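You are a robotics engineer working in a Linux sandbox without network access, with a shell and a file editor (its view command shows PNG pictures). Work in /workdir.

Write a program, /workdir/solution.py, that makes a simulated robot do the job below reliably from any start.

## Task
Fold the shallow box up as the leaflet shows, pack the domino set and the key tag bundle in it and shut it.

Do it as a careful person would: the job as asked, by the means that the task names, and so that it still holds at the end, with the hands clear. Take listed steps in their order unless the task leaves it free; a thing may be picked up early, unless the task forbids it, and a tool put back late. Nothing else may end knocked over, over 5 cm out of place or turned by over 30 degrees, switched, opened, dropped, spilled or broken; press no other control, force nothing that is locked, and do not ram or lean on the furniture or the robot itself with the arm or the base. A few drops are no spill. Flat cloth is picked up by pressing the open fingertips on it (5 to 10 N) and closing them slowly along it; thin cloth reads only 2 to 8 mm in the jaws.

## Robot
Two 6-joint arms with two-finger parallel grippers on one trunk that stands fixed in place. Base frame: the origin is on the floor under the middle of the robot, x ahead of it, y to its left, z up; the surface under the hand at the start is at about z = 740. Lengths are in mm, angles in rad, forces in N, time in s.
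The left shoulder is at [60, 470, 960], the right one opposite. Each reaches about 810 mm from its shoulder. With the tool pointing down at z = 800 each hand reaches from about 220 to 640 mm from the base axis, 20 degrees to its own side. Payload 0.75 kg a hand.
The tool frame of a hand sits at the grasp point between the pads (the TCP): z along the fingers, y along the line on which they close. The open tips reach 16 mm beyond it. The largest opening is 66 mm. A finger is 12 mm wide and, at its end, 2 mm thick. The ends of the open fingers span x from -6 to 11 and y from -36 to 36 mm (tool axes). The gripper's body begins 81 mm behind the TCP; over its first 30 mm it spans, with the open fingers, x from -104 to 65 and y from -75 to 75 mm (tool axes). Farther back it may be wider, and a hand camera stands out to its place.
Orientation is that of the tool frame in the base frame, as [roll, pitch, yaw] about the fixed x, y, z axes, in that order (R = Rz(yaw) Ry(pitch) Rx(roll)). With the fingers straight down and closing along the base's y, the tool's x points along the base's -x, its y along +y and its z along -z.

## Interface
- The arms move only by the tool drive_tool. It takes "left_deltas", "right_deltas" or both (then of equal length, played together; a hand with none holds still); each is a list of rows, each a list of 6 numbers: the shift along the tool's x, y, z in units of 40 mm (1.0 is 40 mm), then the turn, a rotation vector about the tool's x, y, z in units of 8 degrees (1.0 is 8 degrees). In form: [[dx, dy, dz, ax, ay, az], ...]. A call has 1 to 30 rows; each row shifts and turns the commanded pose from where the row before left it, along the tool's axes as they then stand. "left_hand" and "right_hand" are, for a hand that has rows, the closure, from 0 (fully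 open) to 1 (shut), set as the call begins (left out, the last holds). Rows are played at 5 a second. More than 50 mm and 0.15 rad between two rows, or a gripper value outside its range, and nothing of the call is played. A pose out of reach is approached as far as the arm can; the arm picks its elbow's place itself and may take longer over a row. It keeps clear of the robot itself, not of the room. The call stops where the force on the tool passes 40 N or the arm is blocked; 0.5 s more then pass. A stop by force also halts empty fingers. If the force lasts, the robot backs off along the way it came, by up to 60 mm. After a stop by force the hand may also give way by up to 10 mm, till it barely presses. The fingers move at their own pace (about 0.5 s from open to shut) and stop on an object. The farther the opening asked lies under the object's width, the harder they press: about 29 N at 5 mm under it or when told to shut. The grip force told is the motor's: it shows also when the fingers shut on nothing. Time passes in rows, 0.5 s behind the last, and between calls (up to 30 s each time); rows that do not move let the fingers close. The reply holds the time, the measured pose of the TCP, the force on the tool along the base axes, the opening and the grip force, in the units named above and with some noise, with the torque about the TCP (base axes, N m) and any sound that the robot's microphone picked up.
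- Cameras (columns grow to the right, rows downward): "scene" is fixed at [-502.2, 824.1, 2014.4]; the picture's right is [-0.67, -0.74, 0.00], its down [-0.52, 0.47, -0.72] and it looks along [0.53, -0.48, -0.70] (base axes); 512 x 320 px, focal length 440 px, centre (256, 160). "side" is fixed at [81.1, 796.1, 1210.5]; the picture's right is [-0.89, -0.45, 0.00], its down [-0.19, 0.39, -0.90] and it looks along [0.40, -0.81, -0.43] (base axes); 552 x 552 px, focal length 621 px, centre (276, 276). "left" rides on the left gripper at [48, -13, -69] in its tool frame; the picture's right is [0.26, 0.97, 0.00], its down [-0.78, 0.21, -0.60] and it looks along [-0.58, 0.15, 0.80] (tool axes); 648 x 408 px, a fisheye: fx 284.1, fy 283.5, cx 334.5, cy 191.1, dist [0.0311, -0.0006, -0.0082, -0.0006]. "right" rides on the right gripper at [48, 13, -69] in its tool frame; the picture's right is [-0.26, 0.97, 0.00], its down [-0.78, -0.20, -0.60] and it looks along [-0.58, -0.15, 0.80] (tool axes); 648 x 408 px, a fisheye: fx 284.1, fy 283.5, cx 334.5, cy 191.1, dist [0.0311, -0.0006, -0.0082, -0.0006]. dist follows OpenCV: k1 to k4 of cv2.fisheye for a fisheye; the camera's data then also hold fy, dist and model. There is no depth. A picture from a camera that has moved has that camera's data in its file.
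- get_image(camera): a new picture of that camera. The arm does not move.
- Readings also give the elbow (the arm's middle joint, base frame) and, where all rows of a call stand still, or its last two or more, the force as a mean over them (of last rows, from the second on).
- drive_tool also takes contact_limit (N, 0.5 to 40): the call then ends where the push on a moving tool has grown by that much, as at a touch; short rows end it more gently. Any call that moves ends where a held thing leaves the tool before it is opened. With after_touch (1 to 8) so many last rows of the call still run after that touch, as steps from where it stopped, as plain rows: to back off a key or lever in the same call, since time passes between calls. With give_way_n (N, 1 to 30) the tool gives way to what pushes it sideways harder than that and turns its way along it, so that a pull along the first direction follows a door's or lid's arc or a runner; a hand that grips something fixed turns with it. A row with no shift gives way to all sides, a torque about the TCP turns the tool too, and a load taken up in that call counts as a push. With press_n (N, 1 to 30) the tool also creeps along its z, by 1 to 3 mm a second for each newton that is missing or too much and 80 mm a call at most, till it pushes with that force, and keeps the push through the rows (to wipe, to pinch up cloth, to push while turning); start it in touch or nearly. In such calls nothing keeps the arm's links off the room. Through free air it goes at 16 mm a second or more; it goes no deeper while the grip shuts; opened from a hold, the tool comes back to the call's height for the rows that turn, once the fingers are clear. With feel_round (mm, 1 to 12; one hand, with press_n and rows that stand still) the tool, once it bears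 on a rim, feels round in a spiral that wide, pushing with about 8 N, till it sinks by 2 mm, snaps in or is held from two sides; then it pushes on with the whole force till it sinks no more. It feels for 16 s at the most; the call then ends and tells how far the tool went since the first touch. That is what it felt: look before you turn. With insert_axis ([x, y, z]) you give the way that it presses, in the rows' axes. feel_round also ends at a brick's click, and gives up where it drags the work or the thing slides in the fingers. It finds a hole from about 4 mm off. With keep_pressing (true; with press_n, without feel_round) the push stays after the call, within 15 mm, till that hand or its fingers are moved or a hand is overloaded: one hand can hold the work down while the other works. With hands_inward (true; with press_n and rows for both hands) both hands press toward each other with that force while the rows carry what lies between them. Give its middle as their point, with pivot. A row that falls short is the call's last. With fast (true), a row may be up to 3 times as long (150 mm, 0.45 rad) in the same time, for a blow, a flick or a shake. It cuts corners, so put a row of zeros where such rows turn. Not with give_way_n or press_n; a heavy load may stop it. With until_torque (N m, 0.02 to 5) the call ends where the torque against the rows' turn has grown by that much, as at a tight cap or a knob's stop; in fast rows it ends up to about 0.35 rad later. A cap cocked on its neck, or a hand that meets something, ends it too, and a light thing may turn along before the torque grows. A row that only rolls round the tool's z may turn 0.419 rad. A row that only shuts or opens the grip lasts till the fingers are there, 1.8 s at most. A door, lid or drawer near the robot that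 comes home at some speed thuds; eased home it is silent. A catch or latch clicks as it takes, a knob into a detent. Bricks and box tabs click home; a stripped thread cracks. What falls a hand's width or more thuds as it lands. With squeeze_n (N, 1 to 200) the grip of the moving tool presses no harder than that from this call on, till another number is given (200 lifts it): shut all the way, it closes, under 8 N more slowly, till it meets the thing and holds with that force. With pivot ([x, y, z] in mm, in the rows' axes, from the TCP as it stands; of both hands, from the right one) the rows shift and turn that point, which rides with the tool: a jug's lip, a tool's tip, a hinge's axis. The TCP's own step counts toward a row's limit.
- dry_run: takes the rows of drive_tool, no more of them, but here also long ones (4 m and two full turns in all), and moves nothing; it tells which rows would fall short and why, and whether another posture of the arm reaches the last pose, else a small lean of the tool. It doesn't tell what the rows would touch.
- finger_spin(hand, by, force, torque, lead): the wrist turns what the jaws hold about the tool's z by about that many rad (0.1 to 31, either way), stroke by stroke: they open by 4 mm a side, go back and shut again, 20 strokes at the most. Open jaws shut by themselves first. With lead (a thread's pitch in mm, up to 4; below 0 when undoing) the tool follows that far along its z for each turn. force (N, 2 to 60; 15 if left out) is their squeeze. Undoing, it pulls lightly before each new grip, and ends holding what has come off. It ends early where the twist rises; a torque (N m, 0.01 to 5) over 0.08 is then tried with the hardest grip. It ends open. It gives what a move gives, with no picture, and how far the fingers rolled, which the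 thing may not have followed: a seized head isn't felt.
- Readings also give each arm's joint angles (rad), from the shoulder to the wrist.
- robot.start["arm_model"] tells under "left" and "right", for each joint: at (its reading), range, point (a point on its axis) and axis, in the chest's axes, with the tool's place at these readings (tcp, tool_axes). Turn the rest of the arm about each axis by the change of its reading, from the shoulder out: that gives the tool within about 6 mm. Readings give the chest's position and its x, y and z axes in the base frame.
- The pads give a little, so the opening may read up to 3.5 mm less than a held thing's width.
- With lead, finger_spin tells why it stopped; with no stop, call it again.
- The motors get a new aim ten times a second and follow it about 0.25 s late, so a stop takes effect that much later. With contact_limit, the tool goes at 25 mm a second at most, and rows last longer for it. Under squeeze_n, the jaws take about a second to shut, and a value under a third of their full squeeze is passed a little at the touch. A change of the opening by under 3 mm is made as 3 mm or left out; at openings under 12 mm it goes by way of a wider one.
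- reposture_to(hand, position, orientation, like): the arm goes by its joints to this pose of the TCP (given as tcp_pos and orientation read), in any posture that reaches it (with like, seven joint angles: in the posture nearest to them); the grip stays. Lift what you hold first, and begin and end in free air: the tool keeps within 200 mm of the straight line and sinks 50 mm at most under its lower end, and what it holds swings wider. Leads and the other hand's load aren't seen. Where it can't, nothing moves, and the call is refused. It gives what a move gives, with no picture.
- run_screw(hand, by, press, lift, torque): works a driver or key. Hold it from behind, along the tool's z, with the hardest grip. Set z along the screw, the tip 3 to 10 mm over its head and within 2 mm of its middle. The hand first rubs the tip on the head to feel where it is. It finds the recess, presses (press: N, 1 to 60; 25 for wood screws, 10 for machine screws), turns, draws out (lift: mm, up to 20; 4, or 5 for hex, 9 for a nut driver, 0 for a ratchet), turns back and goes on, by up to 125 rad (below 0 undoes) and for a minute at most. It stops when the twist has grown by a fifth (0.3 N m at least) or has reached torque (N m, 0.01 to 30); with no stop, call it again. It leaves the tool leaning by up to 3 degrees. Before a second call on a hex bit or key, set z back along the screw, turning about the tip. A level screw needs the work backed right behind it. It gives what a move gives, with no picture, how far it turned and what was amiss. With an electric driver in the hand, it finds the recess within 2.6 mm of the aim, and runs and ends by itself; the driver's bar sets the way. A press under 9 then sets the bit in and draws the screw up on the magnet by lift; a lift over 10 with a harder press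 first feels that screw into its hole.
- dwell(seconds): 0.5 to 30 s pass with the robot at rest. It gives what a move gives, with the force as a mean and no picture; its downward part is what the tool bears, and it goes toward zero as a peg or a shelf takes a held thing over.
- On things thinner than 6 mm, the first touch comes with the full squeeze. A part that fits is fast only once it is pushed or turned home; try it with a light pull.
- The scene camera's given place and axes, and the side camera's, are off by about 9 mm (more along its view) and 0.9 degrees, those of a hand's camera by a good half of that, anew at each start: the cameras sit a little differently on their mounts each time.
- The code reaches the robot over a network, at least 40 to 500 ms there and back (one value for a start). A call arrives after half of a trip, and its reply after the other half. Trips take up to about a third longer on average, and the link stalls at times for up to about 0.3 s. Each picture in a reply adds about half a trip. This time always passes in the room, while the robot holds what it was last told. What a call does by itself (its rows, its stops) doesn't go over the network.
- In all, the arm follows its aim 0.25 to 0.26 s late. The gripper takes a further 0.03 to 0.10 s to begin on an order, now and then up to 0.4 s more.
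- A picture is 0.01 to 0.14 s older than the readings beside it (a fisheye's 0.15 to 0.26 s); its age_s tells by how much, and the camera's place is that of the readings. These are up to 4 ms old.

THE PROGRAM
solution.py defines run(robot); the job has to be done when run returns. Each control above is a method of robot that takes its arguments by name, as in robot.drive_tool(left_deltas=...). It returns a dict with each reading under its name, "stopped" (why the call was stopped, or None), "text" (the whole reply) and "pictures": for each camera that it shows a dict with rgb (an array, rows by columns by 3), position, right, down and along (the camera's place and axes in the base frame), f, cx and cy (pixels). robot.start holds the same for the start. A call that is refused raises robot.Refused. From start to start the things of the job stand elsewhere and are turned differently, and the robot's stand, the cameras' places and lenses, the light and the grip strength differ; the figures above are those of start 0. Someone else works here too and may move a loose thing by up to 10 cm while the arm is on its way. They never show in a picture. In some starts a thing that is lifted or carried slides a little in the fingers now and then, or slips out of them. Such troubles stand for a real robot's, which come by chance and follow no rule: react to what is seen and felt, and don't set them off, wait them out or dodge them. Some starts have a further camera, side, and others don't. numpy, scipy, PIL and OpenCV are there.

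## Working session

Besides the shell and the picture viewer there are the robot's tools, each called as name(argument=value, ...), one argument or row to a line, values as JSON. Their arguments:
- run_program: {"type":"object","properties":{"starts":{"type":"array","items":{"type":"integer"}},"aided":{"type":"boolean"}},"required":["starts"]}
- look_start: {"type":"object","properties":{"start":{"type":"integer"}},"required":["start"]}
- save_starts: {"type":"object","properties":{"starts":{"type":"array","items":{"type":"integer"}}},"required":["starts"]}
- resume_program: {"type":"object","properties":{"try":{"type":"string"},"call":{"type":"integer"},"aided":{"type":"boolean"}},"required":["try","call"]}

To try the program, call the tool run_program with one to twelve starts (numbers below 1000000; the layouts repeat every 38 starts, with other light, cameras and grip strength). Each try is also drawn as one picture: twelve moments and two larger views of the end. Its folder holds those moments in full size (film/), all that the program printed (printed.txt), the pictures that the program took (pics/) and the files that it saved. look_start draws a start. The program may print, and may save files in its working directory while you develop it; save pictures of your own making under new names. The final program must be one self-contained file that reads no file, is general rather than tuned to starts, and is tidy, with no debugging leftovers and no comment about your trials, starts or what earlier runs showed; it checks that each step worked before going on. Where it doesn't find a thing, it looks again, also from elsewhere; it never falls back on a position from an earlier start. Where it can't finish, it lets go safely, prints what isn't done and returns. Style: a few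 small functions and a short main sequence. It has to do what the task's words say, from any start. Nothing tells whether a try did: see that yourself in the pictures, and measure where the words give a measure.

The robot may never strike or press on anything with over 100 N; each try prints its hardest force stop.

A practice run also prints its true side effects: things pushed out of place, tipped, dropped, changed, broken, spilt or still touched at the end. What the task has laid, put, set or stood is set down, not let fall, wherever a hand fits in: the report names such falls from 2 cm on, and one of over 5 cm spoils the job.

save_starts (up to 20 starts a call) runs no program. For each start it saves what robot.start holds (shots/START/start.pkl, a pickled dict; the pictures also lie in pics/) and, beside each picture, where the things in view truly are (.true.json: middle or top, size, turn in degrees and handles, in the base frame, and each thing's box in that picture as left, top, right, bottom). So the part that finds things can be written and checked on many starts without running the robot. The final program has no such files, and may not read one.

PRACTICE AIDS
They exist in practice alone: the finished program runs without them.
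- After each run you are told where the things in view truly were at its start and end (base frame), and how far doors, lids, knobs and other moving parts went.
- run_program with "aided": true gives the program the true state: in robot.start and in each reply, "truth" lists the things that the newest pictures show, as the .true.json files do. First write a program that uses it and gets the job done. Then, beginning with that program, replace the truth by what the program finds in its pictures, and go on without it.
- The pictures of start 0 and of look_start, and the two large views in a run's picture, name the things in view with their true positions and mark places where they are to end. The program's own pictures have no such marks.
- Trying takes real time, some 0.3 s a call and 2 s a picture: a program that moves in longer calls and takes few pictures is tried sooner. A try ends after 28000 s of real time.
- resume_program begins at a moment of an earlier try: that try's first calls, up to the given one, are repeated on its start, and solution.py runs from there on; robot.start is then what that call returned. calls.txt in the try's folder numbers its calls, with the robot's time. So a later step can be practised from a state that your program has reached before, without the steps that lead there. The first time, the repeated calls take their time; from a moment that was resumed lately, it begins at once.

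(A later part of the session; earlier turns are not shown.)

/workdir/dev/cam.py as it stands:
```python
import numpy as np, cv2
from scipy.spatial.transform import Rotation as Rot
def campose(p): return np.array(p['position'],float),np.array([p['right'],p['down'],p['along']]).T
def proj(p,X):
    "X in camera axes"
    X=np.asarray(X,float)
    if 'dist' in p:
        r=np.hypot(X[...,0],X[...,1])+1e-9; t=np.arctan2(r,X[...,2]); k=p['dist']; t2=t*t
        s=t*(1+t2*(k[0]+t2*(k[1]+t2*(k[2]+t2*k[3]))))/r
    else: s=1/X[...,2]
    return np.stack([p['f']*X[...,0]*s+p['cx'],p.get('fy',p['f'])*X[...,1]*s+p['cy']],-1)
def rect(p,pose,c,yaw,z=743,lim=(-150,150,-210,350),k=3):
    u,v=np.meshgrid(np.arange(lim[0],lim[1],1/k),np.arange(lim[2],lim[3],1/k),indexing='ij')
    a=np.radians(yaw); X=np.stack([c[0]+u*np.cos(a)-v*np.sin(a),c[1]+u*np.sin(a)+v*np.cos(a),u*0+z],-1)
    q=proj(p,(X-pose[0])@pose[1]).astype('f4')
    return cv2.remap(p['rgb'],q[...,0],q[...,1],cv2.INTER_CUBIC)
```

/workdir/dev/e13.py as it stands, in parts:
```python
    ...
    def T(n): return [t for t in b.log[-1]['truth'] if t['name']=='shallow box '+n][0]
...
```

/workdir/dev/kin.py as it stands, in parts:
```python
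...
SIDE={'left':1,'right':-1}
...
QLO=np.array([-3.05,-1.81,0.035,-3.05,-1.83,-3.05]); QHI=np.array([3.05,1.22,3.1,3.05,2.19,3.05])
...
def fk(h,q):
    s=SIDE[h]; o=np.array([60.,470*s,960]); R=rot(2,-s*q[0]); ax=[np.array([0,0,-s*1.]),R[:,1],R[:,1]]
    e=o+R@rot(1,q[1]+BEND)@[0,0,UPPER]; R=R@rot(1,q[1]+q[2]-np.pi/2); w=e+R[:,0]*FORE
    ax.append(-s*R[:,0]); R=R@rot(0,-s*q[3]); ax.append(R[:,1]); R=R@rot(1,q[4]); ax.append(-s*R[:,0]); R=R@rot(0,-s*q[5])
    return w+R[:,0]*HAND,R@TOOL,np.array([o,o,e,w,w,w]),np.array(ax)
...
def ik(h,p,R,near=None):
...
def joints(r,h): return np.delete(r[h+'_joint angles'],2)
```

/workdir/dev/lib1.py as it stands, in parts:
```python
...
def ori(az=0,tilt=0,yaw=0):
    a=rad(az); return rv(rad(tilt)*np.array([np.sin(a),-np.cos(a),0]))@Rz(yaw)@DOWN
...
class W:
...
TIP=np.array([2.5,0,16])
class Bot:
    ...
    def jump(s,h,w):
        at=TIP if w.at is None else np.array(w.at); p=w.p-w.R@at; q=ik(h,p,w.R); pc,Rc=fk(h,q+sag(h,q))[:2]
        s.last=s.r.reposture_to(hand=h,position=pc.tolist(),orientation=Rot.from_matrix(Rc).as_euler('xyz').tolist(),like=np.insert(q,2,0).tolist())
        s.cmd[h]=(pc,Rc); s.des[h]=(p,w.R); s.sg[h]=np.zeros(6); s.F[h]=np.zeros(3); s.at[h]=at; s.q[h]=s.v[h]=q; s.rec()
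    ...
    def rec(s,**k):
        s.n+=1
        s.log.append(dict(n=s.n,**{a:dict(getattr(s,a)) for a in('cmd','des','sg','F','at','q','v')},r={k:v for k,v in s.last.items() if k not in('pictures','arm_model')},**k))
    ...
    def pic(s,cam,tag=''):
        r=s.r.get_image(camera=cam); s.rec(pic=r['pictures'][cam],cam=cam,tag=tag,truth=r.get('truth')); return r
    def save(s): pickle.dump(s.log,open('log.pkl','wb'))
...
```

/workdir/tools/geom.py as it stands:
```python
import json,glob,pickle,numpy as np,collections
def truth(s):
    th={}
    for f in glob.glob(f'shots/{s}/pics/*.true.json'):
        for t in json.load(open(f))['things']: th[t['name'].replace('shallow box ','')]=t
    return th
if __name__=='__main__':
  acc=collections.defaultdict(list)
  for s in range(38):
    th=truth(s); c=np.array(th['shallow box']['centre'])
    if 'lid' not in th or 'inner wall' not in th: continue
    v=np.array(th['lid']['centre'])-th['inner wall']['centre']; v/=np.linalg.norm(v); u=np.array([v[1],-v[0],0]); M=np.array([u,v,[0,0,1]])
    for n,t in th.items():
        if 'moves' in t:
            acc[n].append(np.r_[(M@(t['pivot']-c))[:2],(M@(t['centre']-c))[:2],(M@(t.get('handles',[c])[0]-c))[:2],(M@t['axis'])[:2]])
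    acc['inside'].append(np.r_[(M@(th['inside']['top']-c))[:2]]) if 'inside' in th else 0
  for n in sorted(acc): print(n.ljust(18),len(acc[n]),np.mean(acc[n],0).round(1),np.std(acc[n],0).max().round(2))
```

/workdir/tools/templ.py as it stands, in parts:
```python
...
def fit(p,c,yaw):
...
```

resume_program(
  try="023_start0",
  call=145,
  aided=true,
)

```text
start 0: the program ran to its end; ended at 237 s after 30 calls; force stops 0; side effects: flat box is still touched; flat box left side is still touched; picture: runs/024_start0/film.png
truly, at the start (base frame, mm): shallow box middle [425.0, 19.0, 741.0], turned -1.0 degrees; domino set middle [440.0, -317.0, 753.0], turned -164.0 degrees; shallow box inside top [425.0, 21.0, 743.0], turned -1.0 degrees; key tag bundle middle [505.0, 373.0, 752.0], turned 163.0 degrees; shallow box left front ear middle [321.0, -86.0, 741.0], turned to -0.0 degrees (shut 90.0, open 0.0); shallow box front wall middle [423.0, -87.0, 741.0], turned to -0.0 degrees (shut 90.0, open 0.0); shallow box wall top middle [422.0, -116.0, 741.0], turned to -0.0 degrees (shut 90.0, open 0.0); shallow box inner wall middle [421.0, -144.0, 741.0], turned to 0.0 degrees (shut 90.0, open 0.0); shallow box left side middle [323.0, 22.0, 741.0], turned to -0.0 degrees (shut 90.0, open 0.0); shallow box right front ear middle [524.0, -90.0, 741.0], turned to -0.0 degrees (shut 90.0, open 0.0); shallow box left back ear middle [326.0, 128.0, 741.0], turned to 0.0 degrees (shut 90.0, open 0.0); shallow box right side middle [527.0, 17.0, 741.0], turned to -0.0 degrees (shut 90.0, open 0.0); shallow box back wall middle [427.0, 126.0, 741.0], turned to -0.0 degrees (shut 90.0, open 0.0); shallow box left lid wing middle [339.0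, 233.0, 741.0], turned to 0.0 degrees (shut 90.0, open 0.0); shallow box lid middle [430.0, 228.0, 741.0], turned to 0.0 degrees (shut 90.0, open 0.0); shallow box right back ear middle [529.0, 123.0, 741.0], turned to 0.0 degrees (shut 90.0, open 0.0)
truly, at the end (base frame, mm): shallow box middle [465.0, 17.0, 741.0], turned 3.0 degrees; domino set middle [440.0, -317.0, 753.0], turned -164.0 degrees; shallow box inside top [465.0, 19.0, 743.0], turned 3.0 degrees; key tag bundle middle [505.0, 373.0, 752.0], turned 163.0 degrees; shallow box left side middle [386.0, 14.0, 767.0], turned to 83.5 degrees (shut 90.0, open 0.0); shallow box right side middle [566.0, 22.0, 742.0], turned to 0.0 degrees (shut 90.0, open 0.0); shallow box left front ear middle [385.0, -93.0, 766.0], turned to -11.0 degrees (shut 90.0, open 0.0); shallow box front wall middle [470.0, -89.0, 742.0], turned to 0.0 degrees (shut 90.0, open 0.0); shallow box right front ear middle [571.0, -85.0, 742.0], turned to 0.0 degrees (shut 90.0, open 0.0); shallow box wall top middle [471.0, -118.0, 742.0], turned to -0.0 degrees (shut 90.0, open 0.0); shallow box left back ear middle [376.0, 119.0, 766.0], turned to -11.0 degrees (shut 90.0, open 0.0); shallow box right back ear middle [562.0, 128.0, 742.0], turned to 0.0 degrees (shut 90.0, open 0.0); shallow box back wall middle [460.0, 124.0, 742.0], turned to 0.0 degrees (shut 90.0, open 0.0); shallow box inner wall middle [472.0, -146.0, 742.0], turned to -0.0 degrees (shut 90.0, open 0.0); shallow box lid middle [456.0, 225.0, 742.0], turned to -0.0 degrees (shut 90.0, open 0.0); shallow box right lid wing middle [547.0, 233.0, 742.0], turned to 0.0 degrees (shut 90.0, open 0.0)
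truly, parts that move: shallow box left front ear turns from 90 (shut) to 0 (open) degrees: -0 at the start, -27.9 to -0 on the way, -11 at the end; shallow box front wall turns from 90 (shut) to 0 (open) degrees: -0 at the start, -0 to 0.1 on the way, 0 at the end; shallow box wall top turns from 90 (shut) to 0 (open) degrees: -0 at the start, -0 to -0 on the way, -0 at the end; shallow box inner wall turns from 90 (shut) to 0 (open) degrees: 0 at the start, 0 to 0 on the way, -0 at the end; shallow box left side turns from 90 (shut) to 0 (open) degrees: -0 at the start, -0 to 147 on the way, 83.5 at the end; shallow box right front ear turns from 90 (shut) to 0 (open) degrees: -0 at the start, -0 to -0 on the way, 0 at the end; shallow box left back ear turns from 90 (shut) to 0 (open) degrees: 0 at the start, -27.9 to 0 on the way, -11 at the end; shallow box right side turns from 90 (shut) to 0 (open) degrees: -0 at the start, -0 to -0 on the way, 0 at the end
149 at 70 r[369 -14 777] e[-5 1 -2] F[-4 -0 -4] LS66 box[462  15 741] 3 0
151 back r[347 -16 750] e[-2 -1 1] F[0 0 1] LS32 box[462  15 741] 3 0
153 at 90 r[383 -14 782] e[-5 1 0] F[-5 -4 1] LS83 box[462  15 741] 3 0
155 back r[348 -15 756] e[-2 -0 1] F[0 1 1] LS42 box[462  15 741] 3 0
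157 at 110 r[397 -14 781] e[-5 1 2] F[-4 -3 1] LS103 box[462  15 741] 3 0
159 back r[355 -16 766] e[-2 -1 -1] F[-0 -0 1] LS53 box[463  15 741] 3 0
161 at 125 r[404 -13 775] e[-7 2 0] F[-6 -3 2] LS116 box[463  15 741] 3 0
163 back r[364 -17 772] e[-1 -2 -2] F[2 4 -2] LS61 box[463  15 741] 3 0
165 at 140 r[415 -13 769] e[-4 2 1] F[-4 -3 4] LS134 box[463  15 741] 3 0
167 back r[372 -15 777] e[-2 0 -2] F[2 3 -1] LBE-1 LFE-1 LS71 box[463  15 741] 3 0
169 at 160 r[424 -13 764] e[-2 2 9] F[-7 -8 14] LBE-28 LFE-28 LS147 box[464  17 741] 3 0
171 back r[385 -15 780] e[-3 -0 -2] F[0 4 -2] LBE-11 LFE-11 LS84 box[465  17 741] 3 0
173 later LBE-11 LFE-11 LS84 box[465  17 741] 3 0
175 later LBE-11 LFE-11 LS84 box[465  17 741] 3 0
```

```bash
cd /workdir
cat tools/templ.py tools/templ2.py
```

```text
import sys; sys.path.insert(0,'dev'); sys.path.insert(0,'tools')
from cam import *
import pickle
from scipy.optimize import least_squares
from scipy.ndimage import map_coordinates as mc
from geom import truth
# half outline segments (u>=0), outward normal to the right of direction
H=[((0,-186),(25,-186)),((28,-189),(54,-189)),((58,-186),(70,-186)),((70,-186),(72,-140)),((79,-137),(115,-137)),((115,-137),(125,-118)),((125,-118),(125,-80)),((127,-78),(127,78)),((125,80),(125,116)),((125,116),(115,134.5)),((115,134.5),(82,134.5)),
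((94,151),(110,182)),((110.5,185),(110.5,261)),((110.5,261),(74,275)),((67,286),(53,325)),((53,325),(0,325))]
S=np.array([s for s in H]+[((-b[0],b[1]),(-a[0],a[1])) for a,b in H],float)
P=[];N=[]
for a,b in S:
    l=np.linalg.norm(b-a); t=(b-a)/l
    for s in np.arange(2,l-1.9,3): P.append(a+t*s); N.append([t[1],-t[0]])
P=np.array(P);N=np.array(N)
def fit(p,c,yaw):
    pos,R=campose(p); Rb=Rot.from_euler('z',yaw,degrees=True).as_matrix()
    X=np.c_[P,P[:,0]*0+2.7]@Rb.T+[*c[:2],740]; Nn=np.c_[N,N[:,0]*0]@Rb.T
    rgb=p['rgb'].astype('f4'); F=(rgb[...,0]-rgb[...,2])/(rgb.sum(2)+30); V=rgb.max(2)
    x=np.zeros(6)
    def pr(x,X): return proj(p,(X-pos-x[:3])@(Rot.from_rotvec(x[3:]/200).as_matrix()@R))
    for rng in (30,20,12,8,5,3,3):
        q=pr(x,X); n=pr(x,X+Nn)-q; n/=np.linalg.norm(n,axis=1)[:,None]
        t=np.arange(-rng-3,rng+3.1,.5); s=q[:,None]+n[:,None]*t[:,None]
        f=mc(F,[s[...,1],s[...,0]],order=1); v=mc(V,[s[...,1],s[...,0]],order=1)
        g=(f[:,:-12]-f[:,12:])*(f[:,:-12]>.1)*(f[:,12:]<-.03)*(np.minimum(v[:,:-12],v[:,12:])>70)*(1+(f[:,5:-7]-f[:,7:-5])*10)
        k=g.argmax(1); ok=g.max(1)>0.15; m=q+n*t[6:-6][k][:,None]
        if ok.sum()<30: return None
        r=least_squares(lambda x:np.r_[((pr(x,X[ok])-m[ok])*n[ok]).sum(1),x/20],x,loss='cauchy',f_scale=rng/5); x=r.x
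    return x,(pos+x[:3],Rot.from_rotvec(x[3:]/200).as_matrix()@R),ok.sum(),np.median(abs(r.fun))
if __name__=='__main__':
  acc=[]
  L=pickle.load(open('runs/004_start0/log.pkl','rb'))
  for l in L:
    if 'pic' in l and l['cam']!='side' and l['n'] not in(25,27):
        r=fit(l['pic'],(425,19),-1.2)
        if r is None: continue
        pos,R=campose(l['pic']); tcp=np.array(l['r'][l['cam']+'_tcp_pos']); dR=Rot.from_rotvec(r[0][3:]/200).as_matrix()
        print(l['n'],l['cam'],r[0][:3].round(1),np.degrees(r[0][3:]/200).round(1),r[2],round(r[3],2),'tcp err',(r[1][0]+dR@(tcp-pos)-tcp).round(1))
        if l['n'] in (11,13,15,23,30,34,42,32): acc.append(rect(l['pic'],r[1],(425,19),-1.2,z=742.7,lim=(-140,140,-200,340),k=3.5))
  A=np.array(acc+[a[::-1] for a in acc]).astype('f4'); A[A.max(-1)<75]=np.nan
  im=np.nan_to_num(np.nanmedian(A,0)).astype('u1')[430:].copy()
  for a,b in S: cv2.line(im,(int((a[1]+200)*3.5),int((a[0]+140)*3.5)-430),(int((b[1]+200)*3.5),int((b[0]+140)*3.5)-430),(255,0,0),1)
  cv2.imwrite('v/a.png',im[...,::-1])
import sys; sys.path.insert(0,'tools')
from templ import *
acc=[]
for s in range(38):
    th=truth(s); d=pickle.load(open(f'shots/{s}/start.pkl','rb')); c=th['shallow box']['centre']; yaw=th['shallow box']['yaw']
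    for cam in ('side','left','right'):
        r=fit(d['pictures'][cam],c,yaw)
        if r and r[2]>(300 if cam=='side' else 280) and r[3]<.45:
            a=rect(d['pictures'][cam],r[1],c,yaw,z=742.7,lim=(-140,140,-200,340),k=3.5).astype('f4')
            a[a.max(-1)<60]=np.nan; a*=np.array([200,160,110])/np.nanmedian(a[400:600,600:1400],axis=(0,1)); acc+=[a[430:].astype('f2'),a[::-1][430:].astype('f2')]
            print(s,cam,r[2],round(r[3],2),r[0][:3].round(),np.degrees(r[0][3:]/200).round(1)) if cam!='side' else 0
print(len(acc))
A=np.array(acc); im=np.concatenate([np.nan_to_num(np.nanmedian(A[:,i:i+50].astype('f4'),0)) for i in range(0,550,50)]).clip(0,255).astype('u1')
im2=im.copy()
for v in range(-200,340,10): cv2.line(im2,(int((v+200)*3.5),0),(int((v+200)*3.5),550),(255,0,0) if v%50==0 else (255,255,255),1)
for u in range(0,140,10): cv2.line(im2,(0,int((u+140)*3.5)-430),(2000,int((u+140)*3.5)-430),(255,0,0) if u%50==0 else (255,255,255),1)
im2=(im*.7+im2*.3).astype('u1')
for a,b in S: cv2.line(im,(int((a[1]+200)*3.5),int((a[0]+140)*3.5)-430),(int((b[1]+200)*3.5),int((b[0]+140)*3.5)-430),(255,0,0),1)
cv2.imwrite('v/a.png',np.vstack([im,im2])[...,::-1])
```

```bash
cd /workdir && cat > tools/topview.py <<'EOF'
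import sys; sys.path.insert(0,'tools')
from templ import *
ims=[]
for s in range(38):
    th=truth(s); d=pickle.load(open(f'shots/{s}/start.pkl','rb')); c=th['shallow box']['centre']; yaw=th['shallow box']['yaw']
    best=None
    for cam in ('side','scene'):
        r=fit(d['pictures'][cam],c,yaw)
        if r and (best is None or r[2]>best[1][2]): best=(cam,r)
    cam,r=best if best else ('scene',(0,campose(d['pictures']['scene'])))
    a=rect(d['pictures'][cam],r[1],(0,0),0,z=740,lim=(200,800,-550,550),k=.28)[::-1,::-1].copy()
    for x in (300,350,650): cv2.line(a,(0,int((800-x)*.28)),(400,int((800-x)*.28)),(255,255,0) if x!=350 else (0,255,0),1)
    cv2.putText(a,str(s),(2,12),0,.45,(255,255,255),1); ims.append(a)
ims+=[ims[0]*0]*2
cv2.imwrite('v/a.png',np.vstack([np.hstack(ims[i:i+5]) for i in range(0,40,5)])[...,::-1])
EOF
python tools/topview.py
```

```text
(no output)
```

View /workdir/v/a.png

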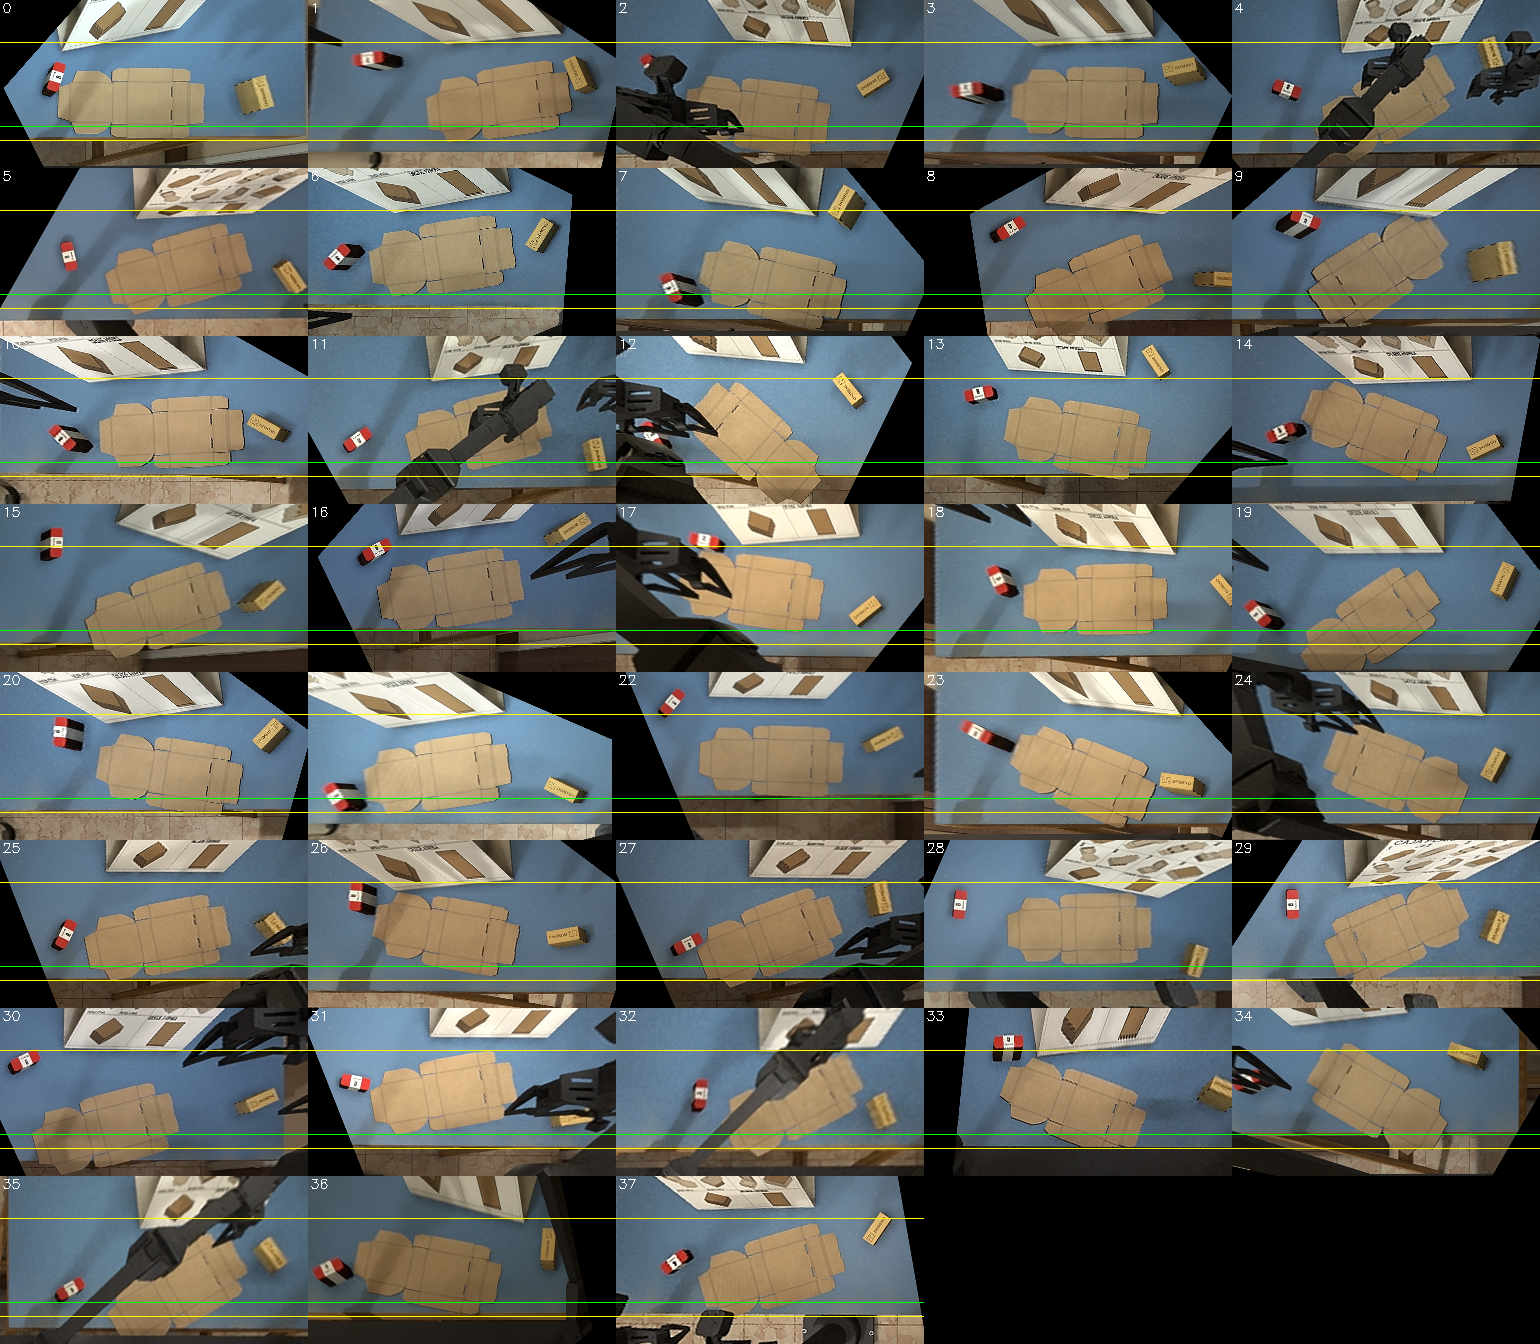

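```bash
cd /workdir
cat > dev/e14.py <<'EOF'
def run(robot):
    b=Bot(robot); rng=np.random.default_rng(1)
    try:
        t=[t for t in robot.start['truth'] if t['name']=='shallow box'][0]; b.rec(box=t)
        for h,o in(('right','left'),('left','right')):
            s=SIDE[h]; b.jump(o,W([330,-s*480,930],ori(0,0,0))); b.jump(h,W([400,s*100,900],ori(0,0,0))); n=0
            while n<26:
                R=ori(rng.uniform(-180,180),rng.uniform(0,45),s*rng.uniform(-120,120)); p=np.array([rng.uniform(350,500),t['centre'][1]+rng.uniform(-120,120),rng.uniform(800,870)])
                q=ik(h,p-R@TIP,R)
                if q is None or (q<QLO+.1).any() or (q>QHI-.1).any() or q[4]<.35 or abs(q[3])>2 or abs(q-b.q[h]).max()>2: continue
                try: b.jump(h,W(p,R))
                except robot.Refused: continue
                n+=1; b.last=robot.dwell(seconds=.5); b.pic(h)
    finally: b.save()
EOF
cat dev/kin.py dev/lib1.py dev/e14.py > solution.py
```

```text
(no output)
```

run_program(
  starts=[0,18,25],
  aided=true,
)

```text
start 0: the program ran to its end; ended at 176 s after 160 calls; force stops 0; side effects: none; picture: runs/025_start0/film.png
truly, at the start (base frame, mm): shallow box middle [425.0, 19.0, 741.0], turned -1.0 degrees; domino set middle [440.0, -317.0, 753.0], turned -164.0 degrees; shallow box inside top [425.0, 21.0, 743.0], turned -1.0 degrees; key tag bundle middle [505.0, 373.0, 752.0], turned 163.0 degrees; shallow box left front ear middle [321.0, -86.0, 741.0], turned to -0.0 degrees (shut 90.0, open 0.0); shallow box front wall middle [423.0, -87.0, 741.0], turned to -0.0 degrees (shut 90.0, open 0.0); shallow box wall top middle [422.0, -116.0, 741.0], turned to -0.0 degrees (shut 90.0, open 0.0); shallow box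 inner wall middle [421.0, -144.0, 741.0], turned to 0.0 degrees (shut 90.0, open 0.0); shallow box left side middle [323.0, 22.0, 741.0], turned to -0.0 degrees (shut 90.0, open 0.0); shallow box right front ear middle [524.0, -90.0, 741.0], turned to -0.0 degrees (shut 90.0, open 0.0); shallow box left back ear middle [326.0, 128.0, 741.0], turned to 0.0 degrees (shut 90.0, open 0.0); shallow box right side middle [527.0, 17.0, 741.0], turned to -0.0 degrees (shut 90.0, open 0.0); shallow box back wall middle [427.0, 126.0, 741.0], turned to -0.0 degrees (shut 90.0, open 0.0); shallow box left lid wing middle [339.0, 233.0, 741.0], turned to 0.0 degrees (shut 90.0, open 0.0); shallow box lid middle [430.0, 228.0, 741.0], turned to 0.0 degrees (shut 90.0, open 0.0); shallow box right back ear middle [529.0, 123.0, 741.0], turned to 0.0 degrees (shut 90.0, open 0.0)
truly, at the end (base frame, mm): shallow box middle [425.0, 19.0, 741.0], turned -1.0 degrees; domino set middle [440.0, -317.0, 753.0], turned -164.0 degrees; shallow box inside top [425.0, 21.0, 743.0], turned -1.0 degrees; key tag bundle middle [505.0, 373.0, 752.0], turned 163.0 degrees; shallow box back wall middle [427.0, 126.0, 741.0], turned to -0.0 degrees (shut 90.0, open 0.0); shallow box left back ear middle [326.0, 128.0, 741.0], turned to 0.0 degrees (shut 90.0, open 0.0); shallow box left lid wing middle [339.0, 233.0, 741.0], turned to 0.0 degrees (shut 90.0, open 0.0); shallow box lid middle [430.0, 228.0, 741.0], turned to 0.0 degrees (shut 90.0, open 0.0); shallow box left side middle [323.0, 22.0, 741.0], turned to -0.0 degrees (shut 90.0, open 0.0); shallow box right back ear middle [529.0, 123.0, 741.0], turned to 0.0 degrees (shut 90.0, open 0.0); shallow box right lid wing middle [521.0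, 229.0, 741.0], turned to 0.0 degrees (shut 90.0, open 0.0); shallow box right side middle [527.0, 17.0, 741.0], turned to -0.0 degrees (shut 90.0, open 0.0); shallow box lid flap middle [432.0, 324.0, 741.0], turned to 0.0 degrees (shut 90.0, open 0.0); shallow box front wall middle [423.0, -87.0, 741.0], turned to -0.0 degrees (shut 90.0, open 0.0); shallow box left front ear middle [321.0, -86.0, 741.0], turned to -0.0 degrees (shut 90.0, open 0.0); shallow box wall top middle [422.0, -116.0, 741.0], turned to -0.0 degrees (shut 90.0, open 0.0)
truly, parts that move: shallow box left front ear turns from 90 (shut) to 0 (open) degrees: -0 at the start, -0 to -0 on the way, -0 at the end; shallow box front wall turns from 90 (shut) to 0 (open) degrees: -0 at the start, -0 to -0 on the way, -0 at the end; shallow box wall top turns from 90 (shut) to 0 (open) degrees: -0 at the start, -0 to -0 on the way, -0 at the end; shallow box inner wall turns from 90 (shut) to 0 (open) degrees: 0 at the start, 0 to 0 on the way, 0 at the end; shallow box left side turns from 90 (shut) to 0 (open) degrees: -0 at the start, -0 to -0 on the way, -0 at the end; shallow box right front ear turns from 90 (shut) to 0 (open) degrees: -0 at the start, -0 to -0 on the way, -0 at the end; shallow box left back ear turns from 90 (shut) to 0 (open) degrees: 0 at the start, 0 to 0 on the way, 0 at the end; shallow box right side turns from 90 (shut) to 0 (open) degrees: -0 at the start, -0 to -0 on the way, -0 at the end

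start 18: the program ran to its end; ended at 159 s after 160 calls; force stops 0; side effects: none; picture: runs/025_start18/film.png
truly, at the start (base frame, mm): shallow box middle [456.0, -136.0, 741.0], turned 1.0 degrees; domino set middle [472.0, -547.0, 753.0], turned 40.0 degrees; shallow box inside top [456.0, -134.0, 743.0], turned 1.0 degrees; key tag bundle middle [517.0, 247.0, 752.0], turned -155.0 degrees; shallow box left lid wing middle [363.0, 75.0, 741.0], turned to 0.0 degrees (shut 90.0, open 0.0); shallow box left back ear middle [354.0, -31.0, 741.0], turned to 0.0 degrees (shut 90.0, open 0.0); shallow box inner wall middle [458.0, -299.0, 741.0], turned to 0.0 degrees (shut 90.0, open 0.0); shallow box wall top middle [457.0, -271.0, 741.0], turned to -0.0 degrees (shut 90.0, open 0.0); shallow box front wall middle [457.0, -243.0, 741.0], turned to -0.0 degrees (shut 90.0, open 0.0); shallow box left front ear middle [356.0, -245.0, 741.0], turned to -0.0 degrees (shut 90.0, open 0.0); shallow box lid middle [454.0, 72.0, 741.0], turned to 0.0 degrees (shut 90.0, open 0.0); shallow box left side middle [355.0, -137.0, 741.0], turned to -0.0 degrees (shut 90.0, open 0.0); shallow box back wall middle [455.0, -29.0, 741.0], turned to -0.0 degrees (shut 90.0, open 0.0); shallow box right front ear middle [559.0, -243.0, 741.0], turned to -0.0 degrees (shut 90.0, open 0.0); shallow box lid flap middle [453.0, 169.0, 741.0], turned to 0.0 degrees (shut 90.0, open 0.0); shallow box right lid wing middle [545.0, 76.0, 741.0], turned to 0.0 degrees (shut 90.0, open 0.0)
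truly, at the end (base frame, mm): shallow box middle [456.0, -136.0, 741.0], turned 1.0 degrees; domino set middle [472.0, -547.0, 753.0], turned 40.0 degrees; shallow box inside top [456.0, -134.0, 743.0], turned 1.0 degrees; key tag bundle middle [517.0, 247.0, 752.0], turned -155.0 degrees; shallow box left back ear middle [354.0, -31.0, 741.0], turned to 0.0 degrees (shut 90.0, open 0.0); shallow box back wall middle [455.0, -29.0, 741.0], turned to -0.0 degrees (shut 90.0, open 0.0); shallow box left lid wing middle [363.0, 75.0, 741.0], turned to 0.0 degrees (shut 90.0, open 0.0); shallow box lid middle [454.0, 72.0, 741.0], turned to 0.0 degrees (shut 90.0, open 0.0); shallow box left side middle [355.0, -137.0, 741.0], turned to -0.0 degrees (shut 90.0, open 0.0); shallow box right back ear middle [557.0, -29.0, 741.0], turned to 0.0 degrees (shut 90.0, open 0.0); shallow box right lid wing middle [545.0, 76.0, 741.0], turned to 0.0 degrees (shut 90.0, open 0.0); shallow box lid flap middle [453.0, 169.0, 741.0], turned to 0.0 degrees (shut 90.0, open 0.0); shallow box right side middle [558.0, -135.0, 741.0], turned to -0.0 degrees (shut 90.0, open 0.0); shallow box left front ear middle [356.0, -245.0, 741.0], turned to -0.0 degrees (shut 90.0, open 0.0); shallow box front wall middle [457.0, -243.0, 741.0], turned to -0.0 degrees (shut 90.0, open 0.0); shallow box wall top middle [457.0, -271.0, 741.0], turned to -0.0 degrees (shut 90.0, open 0.0)
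truly, parts that move: shallow box left lid wing turns from 90 (shut) to 0 (open) degrees: 0 at the start, 0 to 0 on the way, 0 at the end; shallow box left back ear turns from 90 (shut) to 0 (open) degrees: 0 at the start, 0 to 0 on the way, 0 at the end; shallow box inner wall turns from 90 (shut) to 0 (open) degrees: 0 at the start, 0 to 0 on the way, 0 at the end; shallow box wall top turns from 90 (shut) to 0 (open) degrees: -0 at the start, -0 to -0 on the way, -0 at the end; shallow box front wall turns from 90 (shut) to 0 (open) degrees: -0 at the start, -0 to -0 on the way, -0 at the end; shallow box left front ear turns from 90 (shut) to 0 (open) degrees: -0 at the start, -0 to -0 on the way, -0 at the end; shallow box lid turns from 90 (shut) to 0 (open) degrees: 0 at the start, 0 to 0 on the way, 0 at the end; shallow box left side turns from 90 (shut) to 0 (open) degrees: -0 at the start, -0 to -0 on the way, -0 at the end

start 25: the program ran to its end; ended at 182 s after 160 calls; force stops 0; side effects: none; picture: runs/025_start25/film.png
truly, at the start (base frame, mm): shallow box middle [457.0, -78.0, 741.0], turned 11.0 degrees; domino set middle [470.0, -413.0, 753.0], turned -141.0 degrees; shallow box inside top [457.0, -77.0, 743.0], turned 11.0 degrees; key tag bundle middle [454.0, 333.0, 752.0], turned 153.0 degrees; shallow box left front ear middle [378.0, -203.0, 741.0], turned to -0.0 degrees (shut 90.0, open 0.0); shallow box left side middle [357.0, -98.0, 741.0], turned to -0.0 degrees (shut 90.0, open 0.0); shallow box wall top middle [482.0, -211.0, 741.0], turned to -0.0 degrees (shut 90.0, open 0.0); shallow box front wall middle [477.0, -183.0, 741.0], turned to -0.0 degrees (shut 90.0, open 0.0); shallow box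 inner wall middle [488.0, -239.0, 741.0], turned to 0.0 degrees (shut 90.0, open 0.0); shallow box left lid wing middle [327.0, 112.0, 741.0], turned to 0.0 degrees (shut 90.0, open 0.0); shallow box left back ear middle [337.0, 7.0, 741.0], turned to 0.0 degrees (shut 90.0, open 0.0); shallow box lid middle [418.0, 126.0, 741.0], turned to 0.0 degrees (shut 90.0, open 0.0); shallow box back wall middle [437.0, 27.0, 741.0], turned to -0.0 degrees (shut 90.0, open 0.0); shallow box lid flap middle [399.0, 221.0, 741.0], turned to 0.0 degrees (shut 90.0, open 0.0); shallow box right front ear middle [577.0, -165.0, 741.0], turned to -0.0 degrees (shut 90.0, open 0.0); shallow box right side middle [557.0, -59.0, 741.0], turned to -0.0 degrees (shut 90.0, open 0.0)
truly, at the end (base frame, mm): shallow box middle [457.0, -78.0, 741.0], turned 11.0 degrees; domino set middle [470.0, -413.0, 753.0], turned -141.0 degrees; shallow box inside top [457.0, -77.0, 743.0], turned 11.0 degrees; key tag bundle middle [454.0, 333.0, 752.0], turned 153.0 degrees; shallow box left side middle [357.0, -98.0, 741.0], turned to -0.0 degrees (shut 90.0, open 0.0); shallow box left back ear middle [337.0, 7.0, 741.0], turned to 0.0 degrees (shut 90.0, open 0.0); shallow box left front ear middle [378.0, -203.0, 741.0], turned to -0.0 degrees (shut 90.0, open 0.0); shallow box back wall middle [437.0, 27.0, 741.0], turned to -0.0 degrees (shut 90.0, open 0.0); shallow box front wall middle [477.0, -183.0, 741.0], turned to -0.0 degrees (shut 90.0, open 0.0); shallow box wall top middle [482.0, -211.0, 741.0], turned to -0.0 degrees (shut 90.0, open 0.0); shallow box left lid wing middle [327.0, 112.0, 741.0], turned to 0.0 degrees (shut 90.0, open 0.0); shallow box right side middle [557.0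, -59.0, 741.0], turned to -0.0 degrees (shut 90.0, open 0.0); shallow box inner wall middle [488.0, -239.0, 741.0], turned to 0.0 degrees (shut 90.0, open 0.0); shallow box lid middle [418.0, 126.0, 741.0], turned to 0.0 degrees (shut 90.0, open 0.0); shallow box right back ear middle [536.0, 45.0, 741.0], turned to 0.0 degrees (shut 90.0, open 0.0); shallow box right front ear middle [577.0, -165.0, 741.0], turned to -0.0 degrees (shut 90.0, open 0.0)
truly, parts that move: shallow box left front ear turns from 90 (shut) to 0 (open) degrees: -0 at the start, -0 to -0 on the way, -0 at the end; shallow box left side turns from 90 (shut) to 0 (open) degrees: -0 at the start, -0 to -0 on the way, -0 at the end; shallow box wall top turns from 90 (shut) to 0 (open) degrees: -0 at the start, -0 to -0 on the way, -0 at the end; shallow box front wall turns from 90 (shut) to 0 (open) degrees: -0 at the start, -0 to -0 on the way, -0 at the end; shallow box inner wall turns from 90 (shut) to 0 (open) degrees: 0 at the start, 0 to 0 on the way, 0 at the end; shallow box left lid wing turns from 90 (shut) to 0 (open) degrees: 0 at the start, 0 to 0 on the way, 0 at the end; shallow box left back ear turns from 90 (shut) to 0 (open) degrees: 0 at the start, 0 to 0 on the way, 0 at the end; shallow box lid turns from 90 (shut) to 0 (open) degrees: 0 at the start, 0 to 0 on the way, 0 at the end
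```

```bash
cd /workdir && python - <<'EOF'
import pickle,cv2,numpy as np
ims=[]
for s in (0,18,25):
    L=[l for l in pickle.load(open(f'runs/025_start{s}/log.pkl','rb')) if 'pic' in l]
    a=L[3]['pic']['rgb']; b=L[30]['pic']['rgb']
    ims.append(np.hstack([cv2.resize(a,(486,306),interpolation=cv2.INTER_AREA),cv2.resize(b,(486,306),interpolation=cv2.INTER_AREA),cv2.resize(a[0:102,250:412],(486,306),interpolation=cv2.INTER_NEAREST)]))
cv2.imwrite('v/a.png',np.vstack(ims)[...,::-1])
EOF
```

```text
(no output)
```

View /workdir/v/a.png

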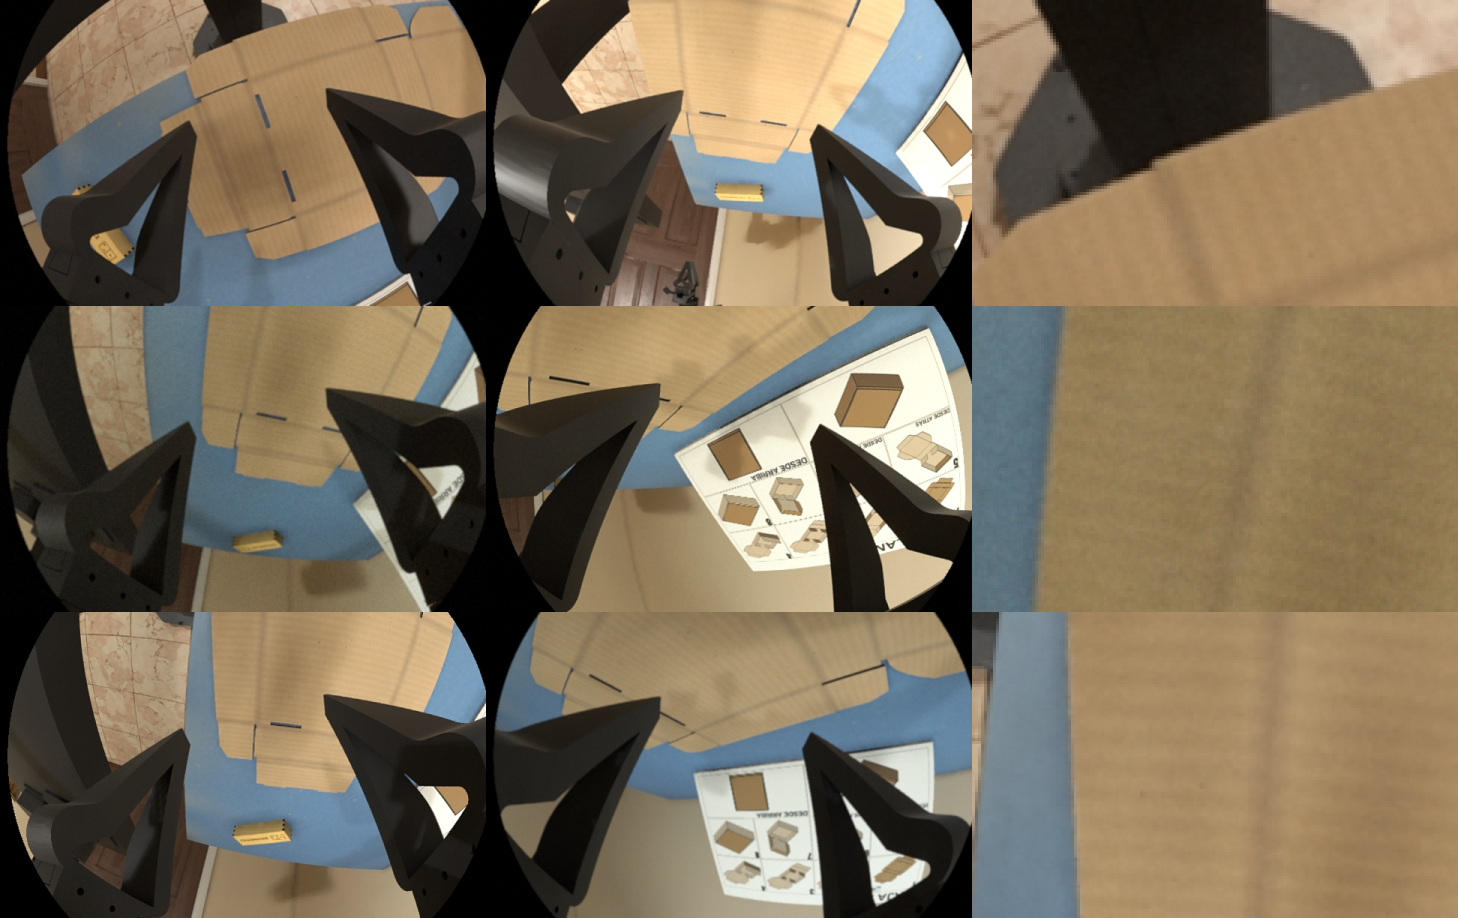

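```bash
cd /workdir && python - <<'EOF'
import sys; sys.path.insert(0,'dev')
import pickle,cv2,numpy as np
from cam import *
np.set_printoptions(suppress=True,linewidth=150)
for h in ('right','left'):
  rows=[]
  for s in range(38):
    d=pickle.load(open(f'shots/{s}/start.pkl','rb')); p=d['pictures'][h]; pos,R=campose(p); Rt=Rot.from_euler('xyz',d[h+'_orientation']).as_matrix()
    m=Rt.T@(pos-d[h+'_tcp_pos']); Rm=Rt.T@R
    q=proj(p,(np.array([[2.5,-33,16],[2.5,33,16]])-m)@Rm)
    dark=(cv2.GaussianBlur(p['rgb'],(3,3),0).max(2)<62).astype('u1'); o=[]
    for k,(x,y) in enumerate(q):
        x0,y0=int(x)-35,int(y)-35; w=dark[y0:y0+70,x0:x0+70]; yy,xx=np.nonzero(w)
        if len(yy)==0: o+=[np.nan]*2; continue
        i=np.argmin(yy+(xx*.6 if k else -xx*.6)); o+=[xx[i]+x0,yy[i]+y0]
    rows.append(np.r_[m,np.degrees(Rot.from_matrix(Rm).as_rotvec()),p['f'],p['cx'],p['cy'],q.ravel(),o])
  A=np.array(rows); print(h,A.mean(0).round(1),A.std(0).round(2),sep='\n'); print(A[:8].round(1))
EOF
```

```text
right
[ 47.7  12.7 -67.9 -25.7 -33.4 100.8 284.1 334.5 191.1 245.1 175.8 428.3 133.7 240.6 163.  428.1 117.2]
[ 0.56  0.5   0.26  0.08  0.06  0.06  0.    0.    0.    1.33  1.49  1.4   1.64 10.9   9.23  8.71 10.34]
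[[ 47.1  12.8 -68.  -25.6 -33.3 100.8 284.1 334.5 191.1 244.2 174.8 427.6 132.7 251.  162.  436.  119. ]
 [ 47.7  11.8 -67.8 -25.7 -33.4 100.7 284.1 334.5 191.1 246.9 174.8 430.6 133.  240.  171.  418.  126. ]
 [ 47.1  13.2 -67.8 -25.8 -33.3 100.8 284.1 334.5 191.1 243.  174.9 426.5 132.3 240.  166.  432.  119. ]
 [ 47.8  12.4 -68.2 -25.7 -33.4 100.8 284.1 334.5 191.1 246.  175.3 428.7 133.4 247.  161.  433.  116. ]
 [ 48.   12.4 -68.2 -25.7 -33.4 100.9 284.1 334.5 191.1 246.5 176.  429.  134.  242.  172.  417.  131. ]
 [ 47.3  12.6 -68.1 -25.7 -33.3 100.8 284.1 334.5 191.1 245.  174.6 428.1 132.4 248.  155.  437.  110. ]
 [ 47.4  12.2 -67.8 -25.8 -33.3 100.8 284.1 334.5 191.1 245.3 174.8 429.  132.3 227.  153.  424.  105. ]
 [ 47.   12.4 -67.6 -25.7 -33.4 100.7 284.1 334.5 191.1 245.  174.1 429.4 131.9 228.  177.  424.  130. ]]
left
[ 47.9 -12.5 -69.5 -31.2 -24.   72.4 284.1 334.5 191.1 241.5 132.  422.1 173.6 240.8 118.7 427.4 158.1]
[ 1.03  1.03  0.26  0.07  0.06  0.05  0.    0.    0.    2.85  2.85  2.75  2.46 11.98 13.49 15.55 12.29]
[[ 49.3 -12.5 -69.7 -31.1 -23.9  72.4 284.1 334.5 191.1 241.1 135.8 420.2 176.9 239.  166.  453.  158. ]
 [ 46.7 -11.4 -69.6 -31.2 -24.   72.3 284.1 334.5 191.1 238.8 127.6 420.7 169.9 231.  101.  450.  155. ]
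 [ 49.2 -12.7 -70.  -31.1 -24.   72.4 284.1 334.5 191.1 242.2 135.  420.9 176.  256.  130.  429.  172. ]
 [ 47.3 -11.3 -69.3 -31.1 -23.9  72.4 284.1 334.5 191.1 238.  130.1 419.9 172.1 244.  119.  435.  164. ]
 [ 46.7 -12.9 -69.5 -31.2 -24.   72.5 284.1 334.5 191.1 243.1 128.8 424.5 170.8 231.  115.  438.  135. ]
 [ 48.2 -11.8 -69.4 -31.2 -23.9  72.4 284.1 334.5 191.1 239.1 132.6 419.9 174.1 251.  132.  432.  173. ]
 [ 48.  -11.1 -69.7 -31.2 -24.   72.4 284.1 334.5 191.1 237.8 130.9 418.7 172.4 247.  117.  439.  164. ]
 [ 48.4 -10.7 -69.7 -31.1 -24.1  72.4 284.1 334.5 191.1 237.1 131.7 417.8 173.1 247.  107.  432.  138. ]]
```

```bash
cd /workdir && cat > tools/calib1.py <<'EOF'
import sys; sys.path.insert(0,'tools')
from templ import *
from kin import *
import os
np.set_printoptions(suppress=True,linewidth=170)
H=[((0,-185.5),(25,-185.5)),((28,-188.7),(55,-188.7)),((58,-185.5),(70.5,-185.5)),((70.5,-185.5),(73.5,-140)),((79,-137),(114,-137)),((114,-137),(124.5,-117)),((124.5,-117),(124.5,-80)),((126.5,-78),(126.5,78)),((124.5,80),(124.5,116)),((124.5,116),(114.5,134.5)),((114.5,134.5),(80,134.5)),
((94,152),(104,167)),((104,167),(112.5,183)),((112.5,183),(112.5,261)),((112.5,261),(74,275.3)),((67.5,286),(54,325)),((54,325),(0,325))]
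S=np.array(H+[((-b[0],b[1]),(-a[0],a[1])) for a,b in H],float); P=[];N=[];SEG=[]
for i,(a,b) in enumerate(S):
    l=np.linalg.norm(b-a); t=(b-a)/l
    for s in np.arange(2,l-1.9,3): P.append(a+t*s); N.append([t[1],-t[0]]); SEG.append((i%len(H),s/l))
P=np.c_[P,np.full(len(P),3.)];N=np.c_[N,np.zeros(len(P))];SEG=np.array(SEG)
def measure(p,pose,X,Nn,rng=4):
    pr=lambda X:proj(p,(X-pose[0])@pose[1]); q=pr(X); n=pr(X+Nn)-q; n/=np.linalg.norm(n,axis=1)[:,None]
    t=np.arange(-rng-4,rng+4.1,.25); s=q[:,None]+n[:,None]*t[:,None]; rgb=p['rgb'].astype('f4')
    r,b=(mc(rgb[...,c],[s[...,1],s[...,0]],order=1) for c in(0,2))
    g=r[:,10:-22]-r[:,22:-10]; k=g.argmax(1); i=np.arange(len(k)); w=np.maximum(g-g.max(1)[:,None]*.5,0)*(abs(np.arange(g.shape[1])-k[:,None])<9); tt=(w*t[16:-16]).sum(1)/(w.sum(1)+1e-9)
    ok=((r-b)[i,k]>.2*r[i,k])&(r[i,k]>70)&((b-r)[i,k+32]>.15*b[i,k+32])&(b[i,k+32]>60)&(k>1)&(k<g.shape[1]-2)
    return ok,q+n*tt[:,None],n
def load(run):
    L=pickle.load(open(f'runs/{run}/log.pkl','rb')); t=L[0]['box']; th=truth(int(run.split('start')[1]))
    v=np.array(th['lid flap']['centre'])-th['inner wall']['centre']; yaw=np.degrees(np.arctan2(-v[0],v[1])); c=np.array([*t['centre'][:2],740.]); V=[]
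    Rb=Rot.from_euler('z',yaw,degrees=True).as_matrix()
    for l in L:
        if 'pic' in l:
            r=fit(l['pic'],c,yaw)
            if r is None or r[3]>.7: continue
            ok,m,n=measure(l['pic'],r[1],P@Rb.T+c,N@Rb.T); p={k:v for k,v in l['pic'].items() if k!='rgb'}
            if ok.sum()>40: V.append(dict(h=l['cam'],q=joints(l['r'],l['cam']),p=p,i=np.nonzero(ok)[0],m=m[ok],n=n[ok],pose=r[1],r=l['r']))
    return c,yaw,V
if __name__=='__main__':
    D={r:load(r) for r in ('025_start0','025_start18','025_start25')}; pickle.dump(D,open('v/cal.pkl','wb'))
    for r,(c,yaw,V) in D.items():
        print(r,c,yaw,[len(v['i']) for v in V])
        for h in ('left','right'):
            A=[]
            for v in V:
                if v['h']==h: t,R=fk(h,v['q'])[:2]; pos,Rc=campose(v['p']); A.append(np.r_[R.T@(pos-t),np.degrees(Rot.from_matrix(R.T@Rc).as_rotvec())])
            print(h,np.mean(A,0).round(2),np.std(A,0).round(2))
EOF
python tools/calib1.py
```

```text
Traceback (most recent call last):
  File "/workdir/tools/calib1.py", line 32, in <module>
    D={r:load(r) for r in ('025_start0','025_start18','025_start25')}; pickle.dump(D,open('v/cal.pkl','wb'))
         ~~~~^^^
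  File "/workdir/tools/calib1.py", line 22, in load
    v=np.array(th['lid flap']['centre'])-th['inner wall']['centre']; yaw=np.degrees(np.arctan2(-v[0],v[1])); c=np.array([*t['centre'][:2],740.]); V=[]
               ~~^^^^^^^^^^^^
KeyError: 'lid flap'
```

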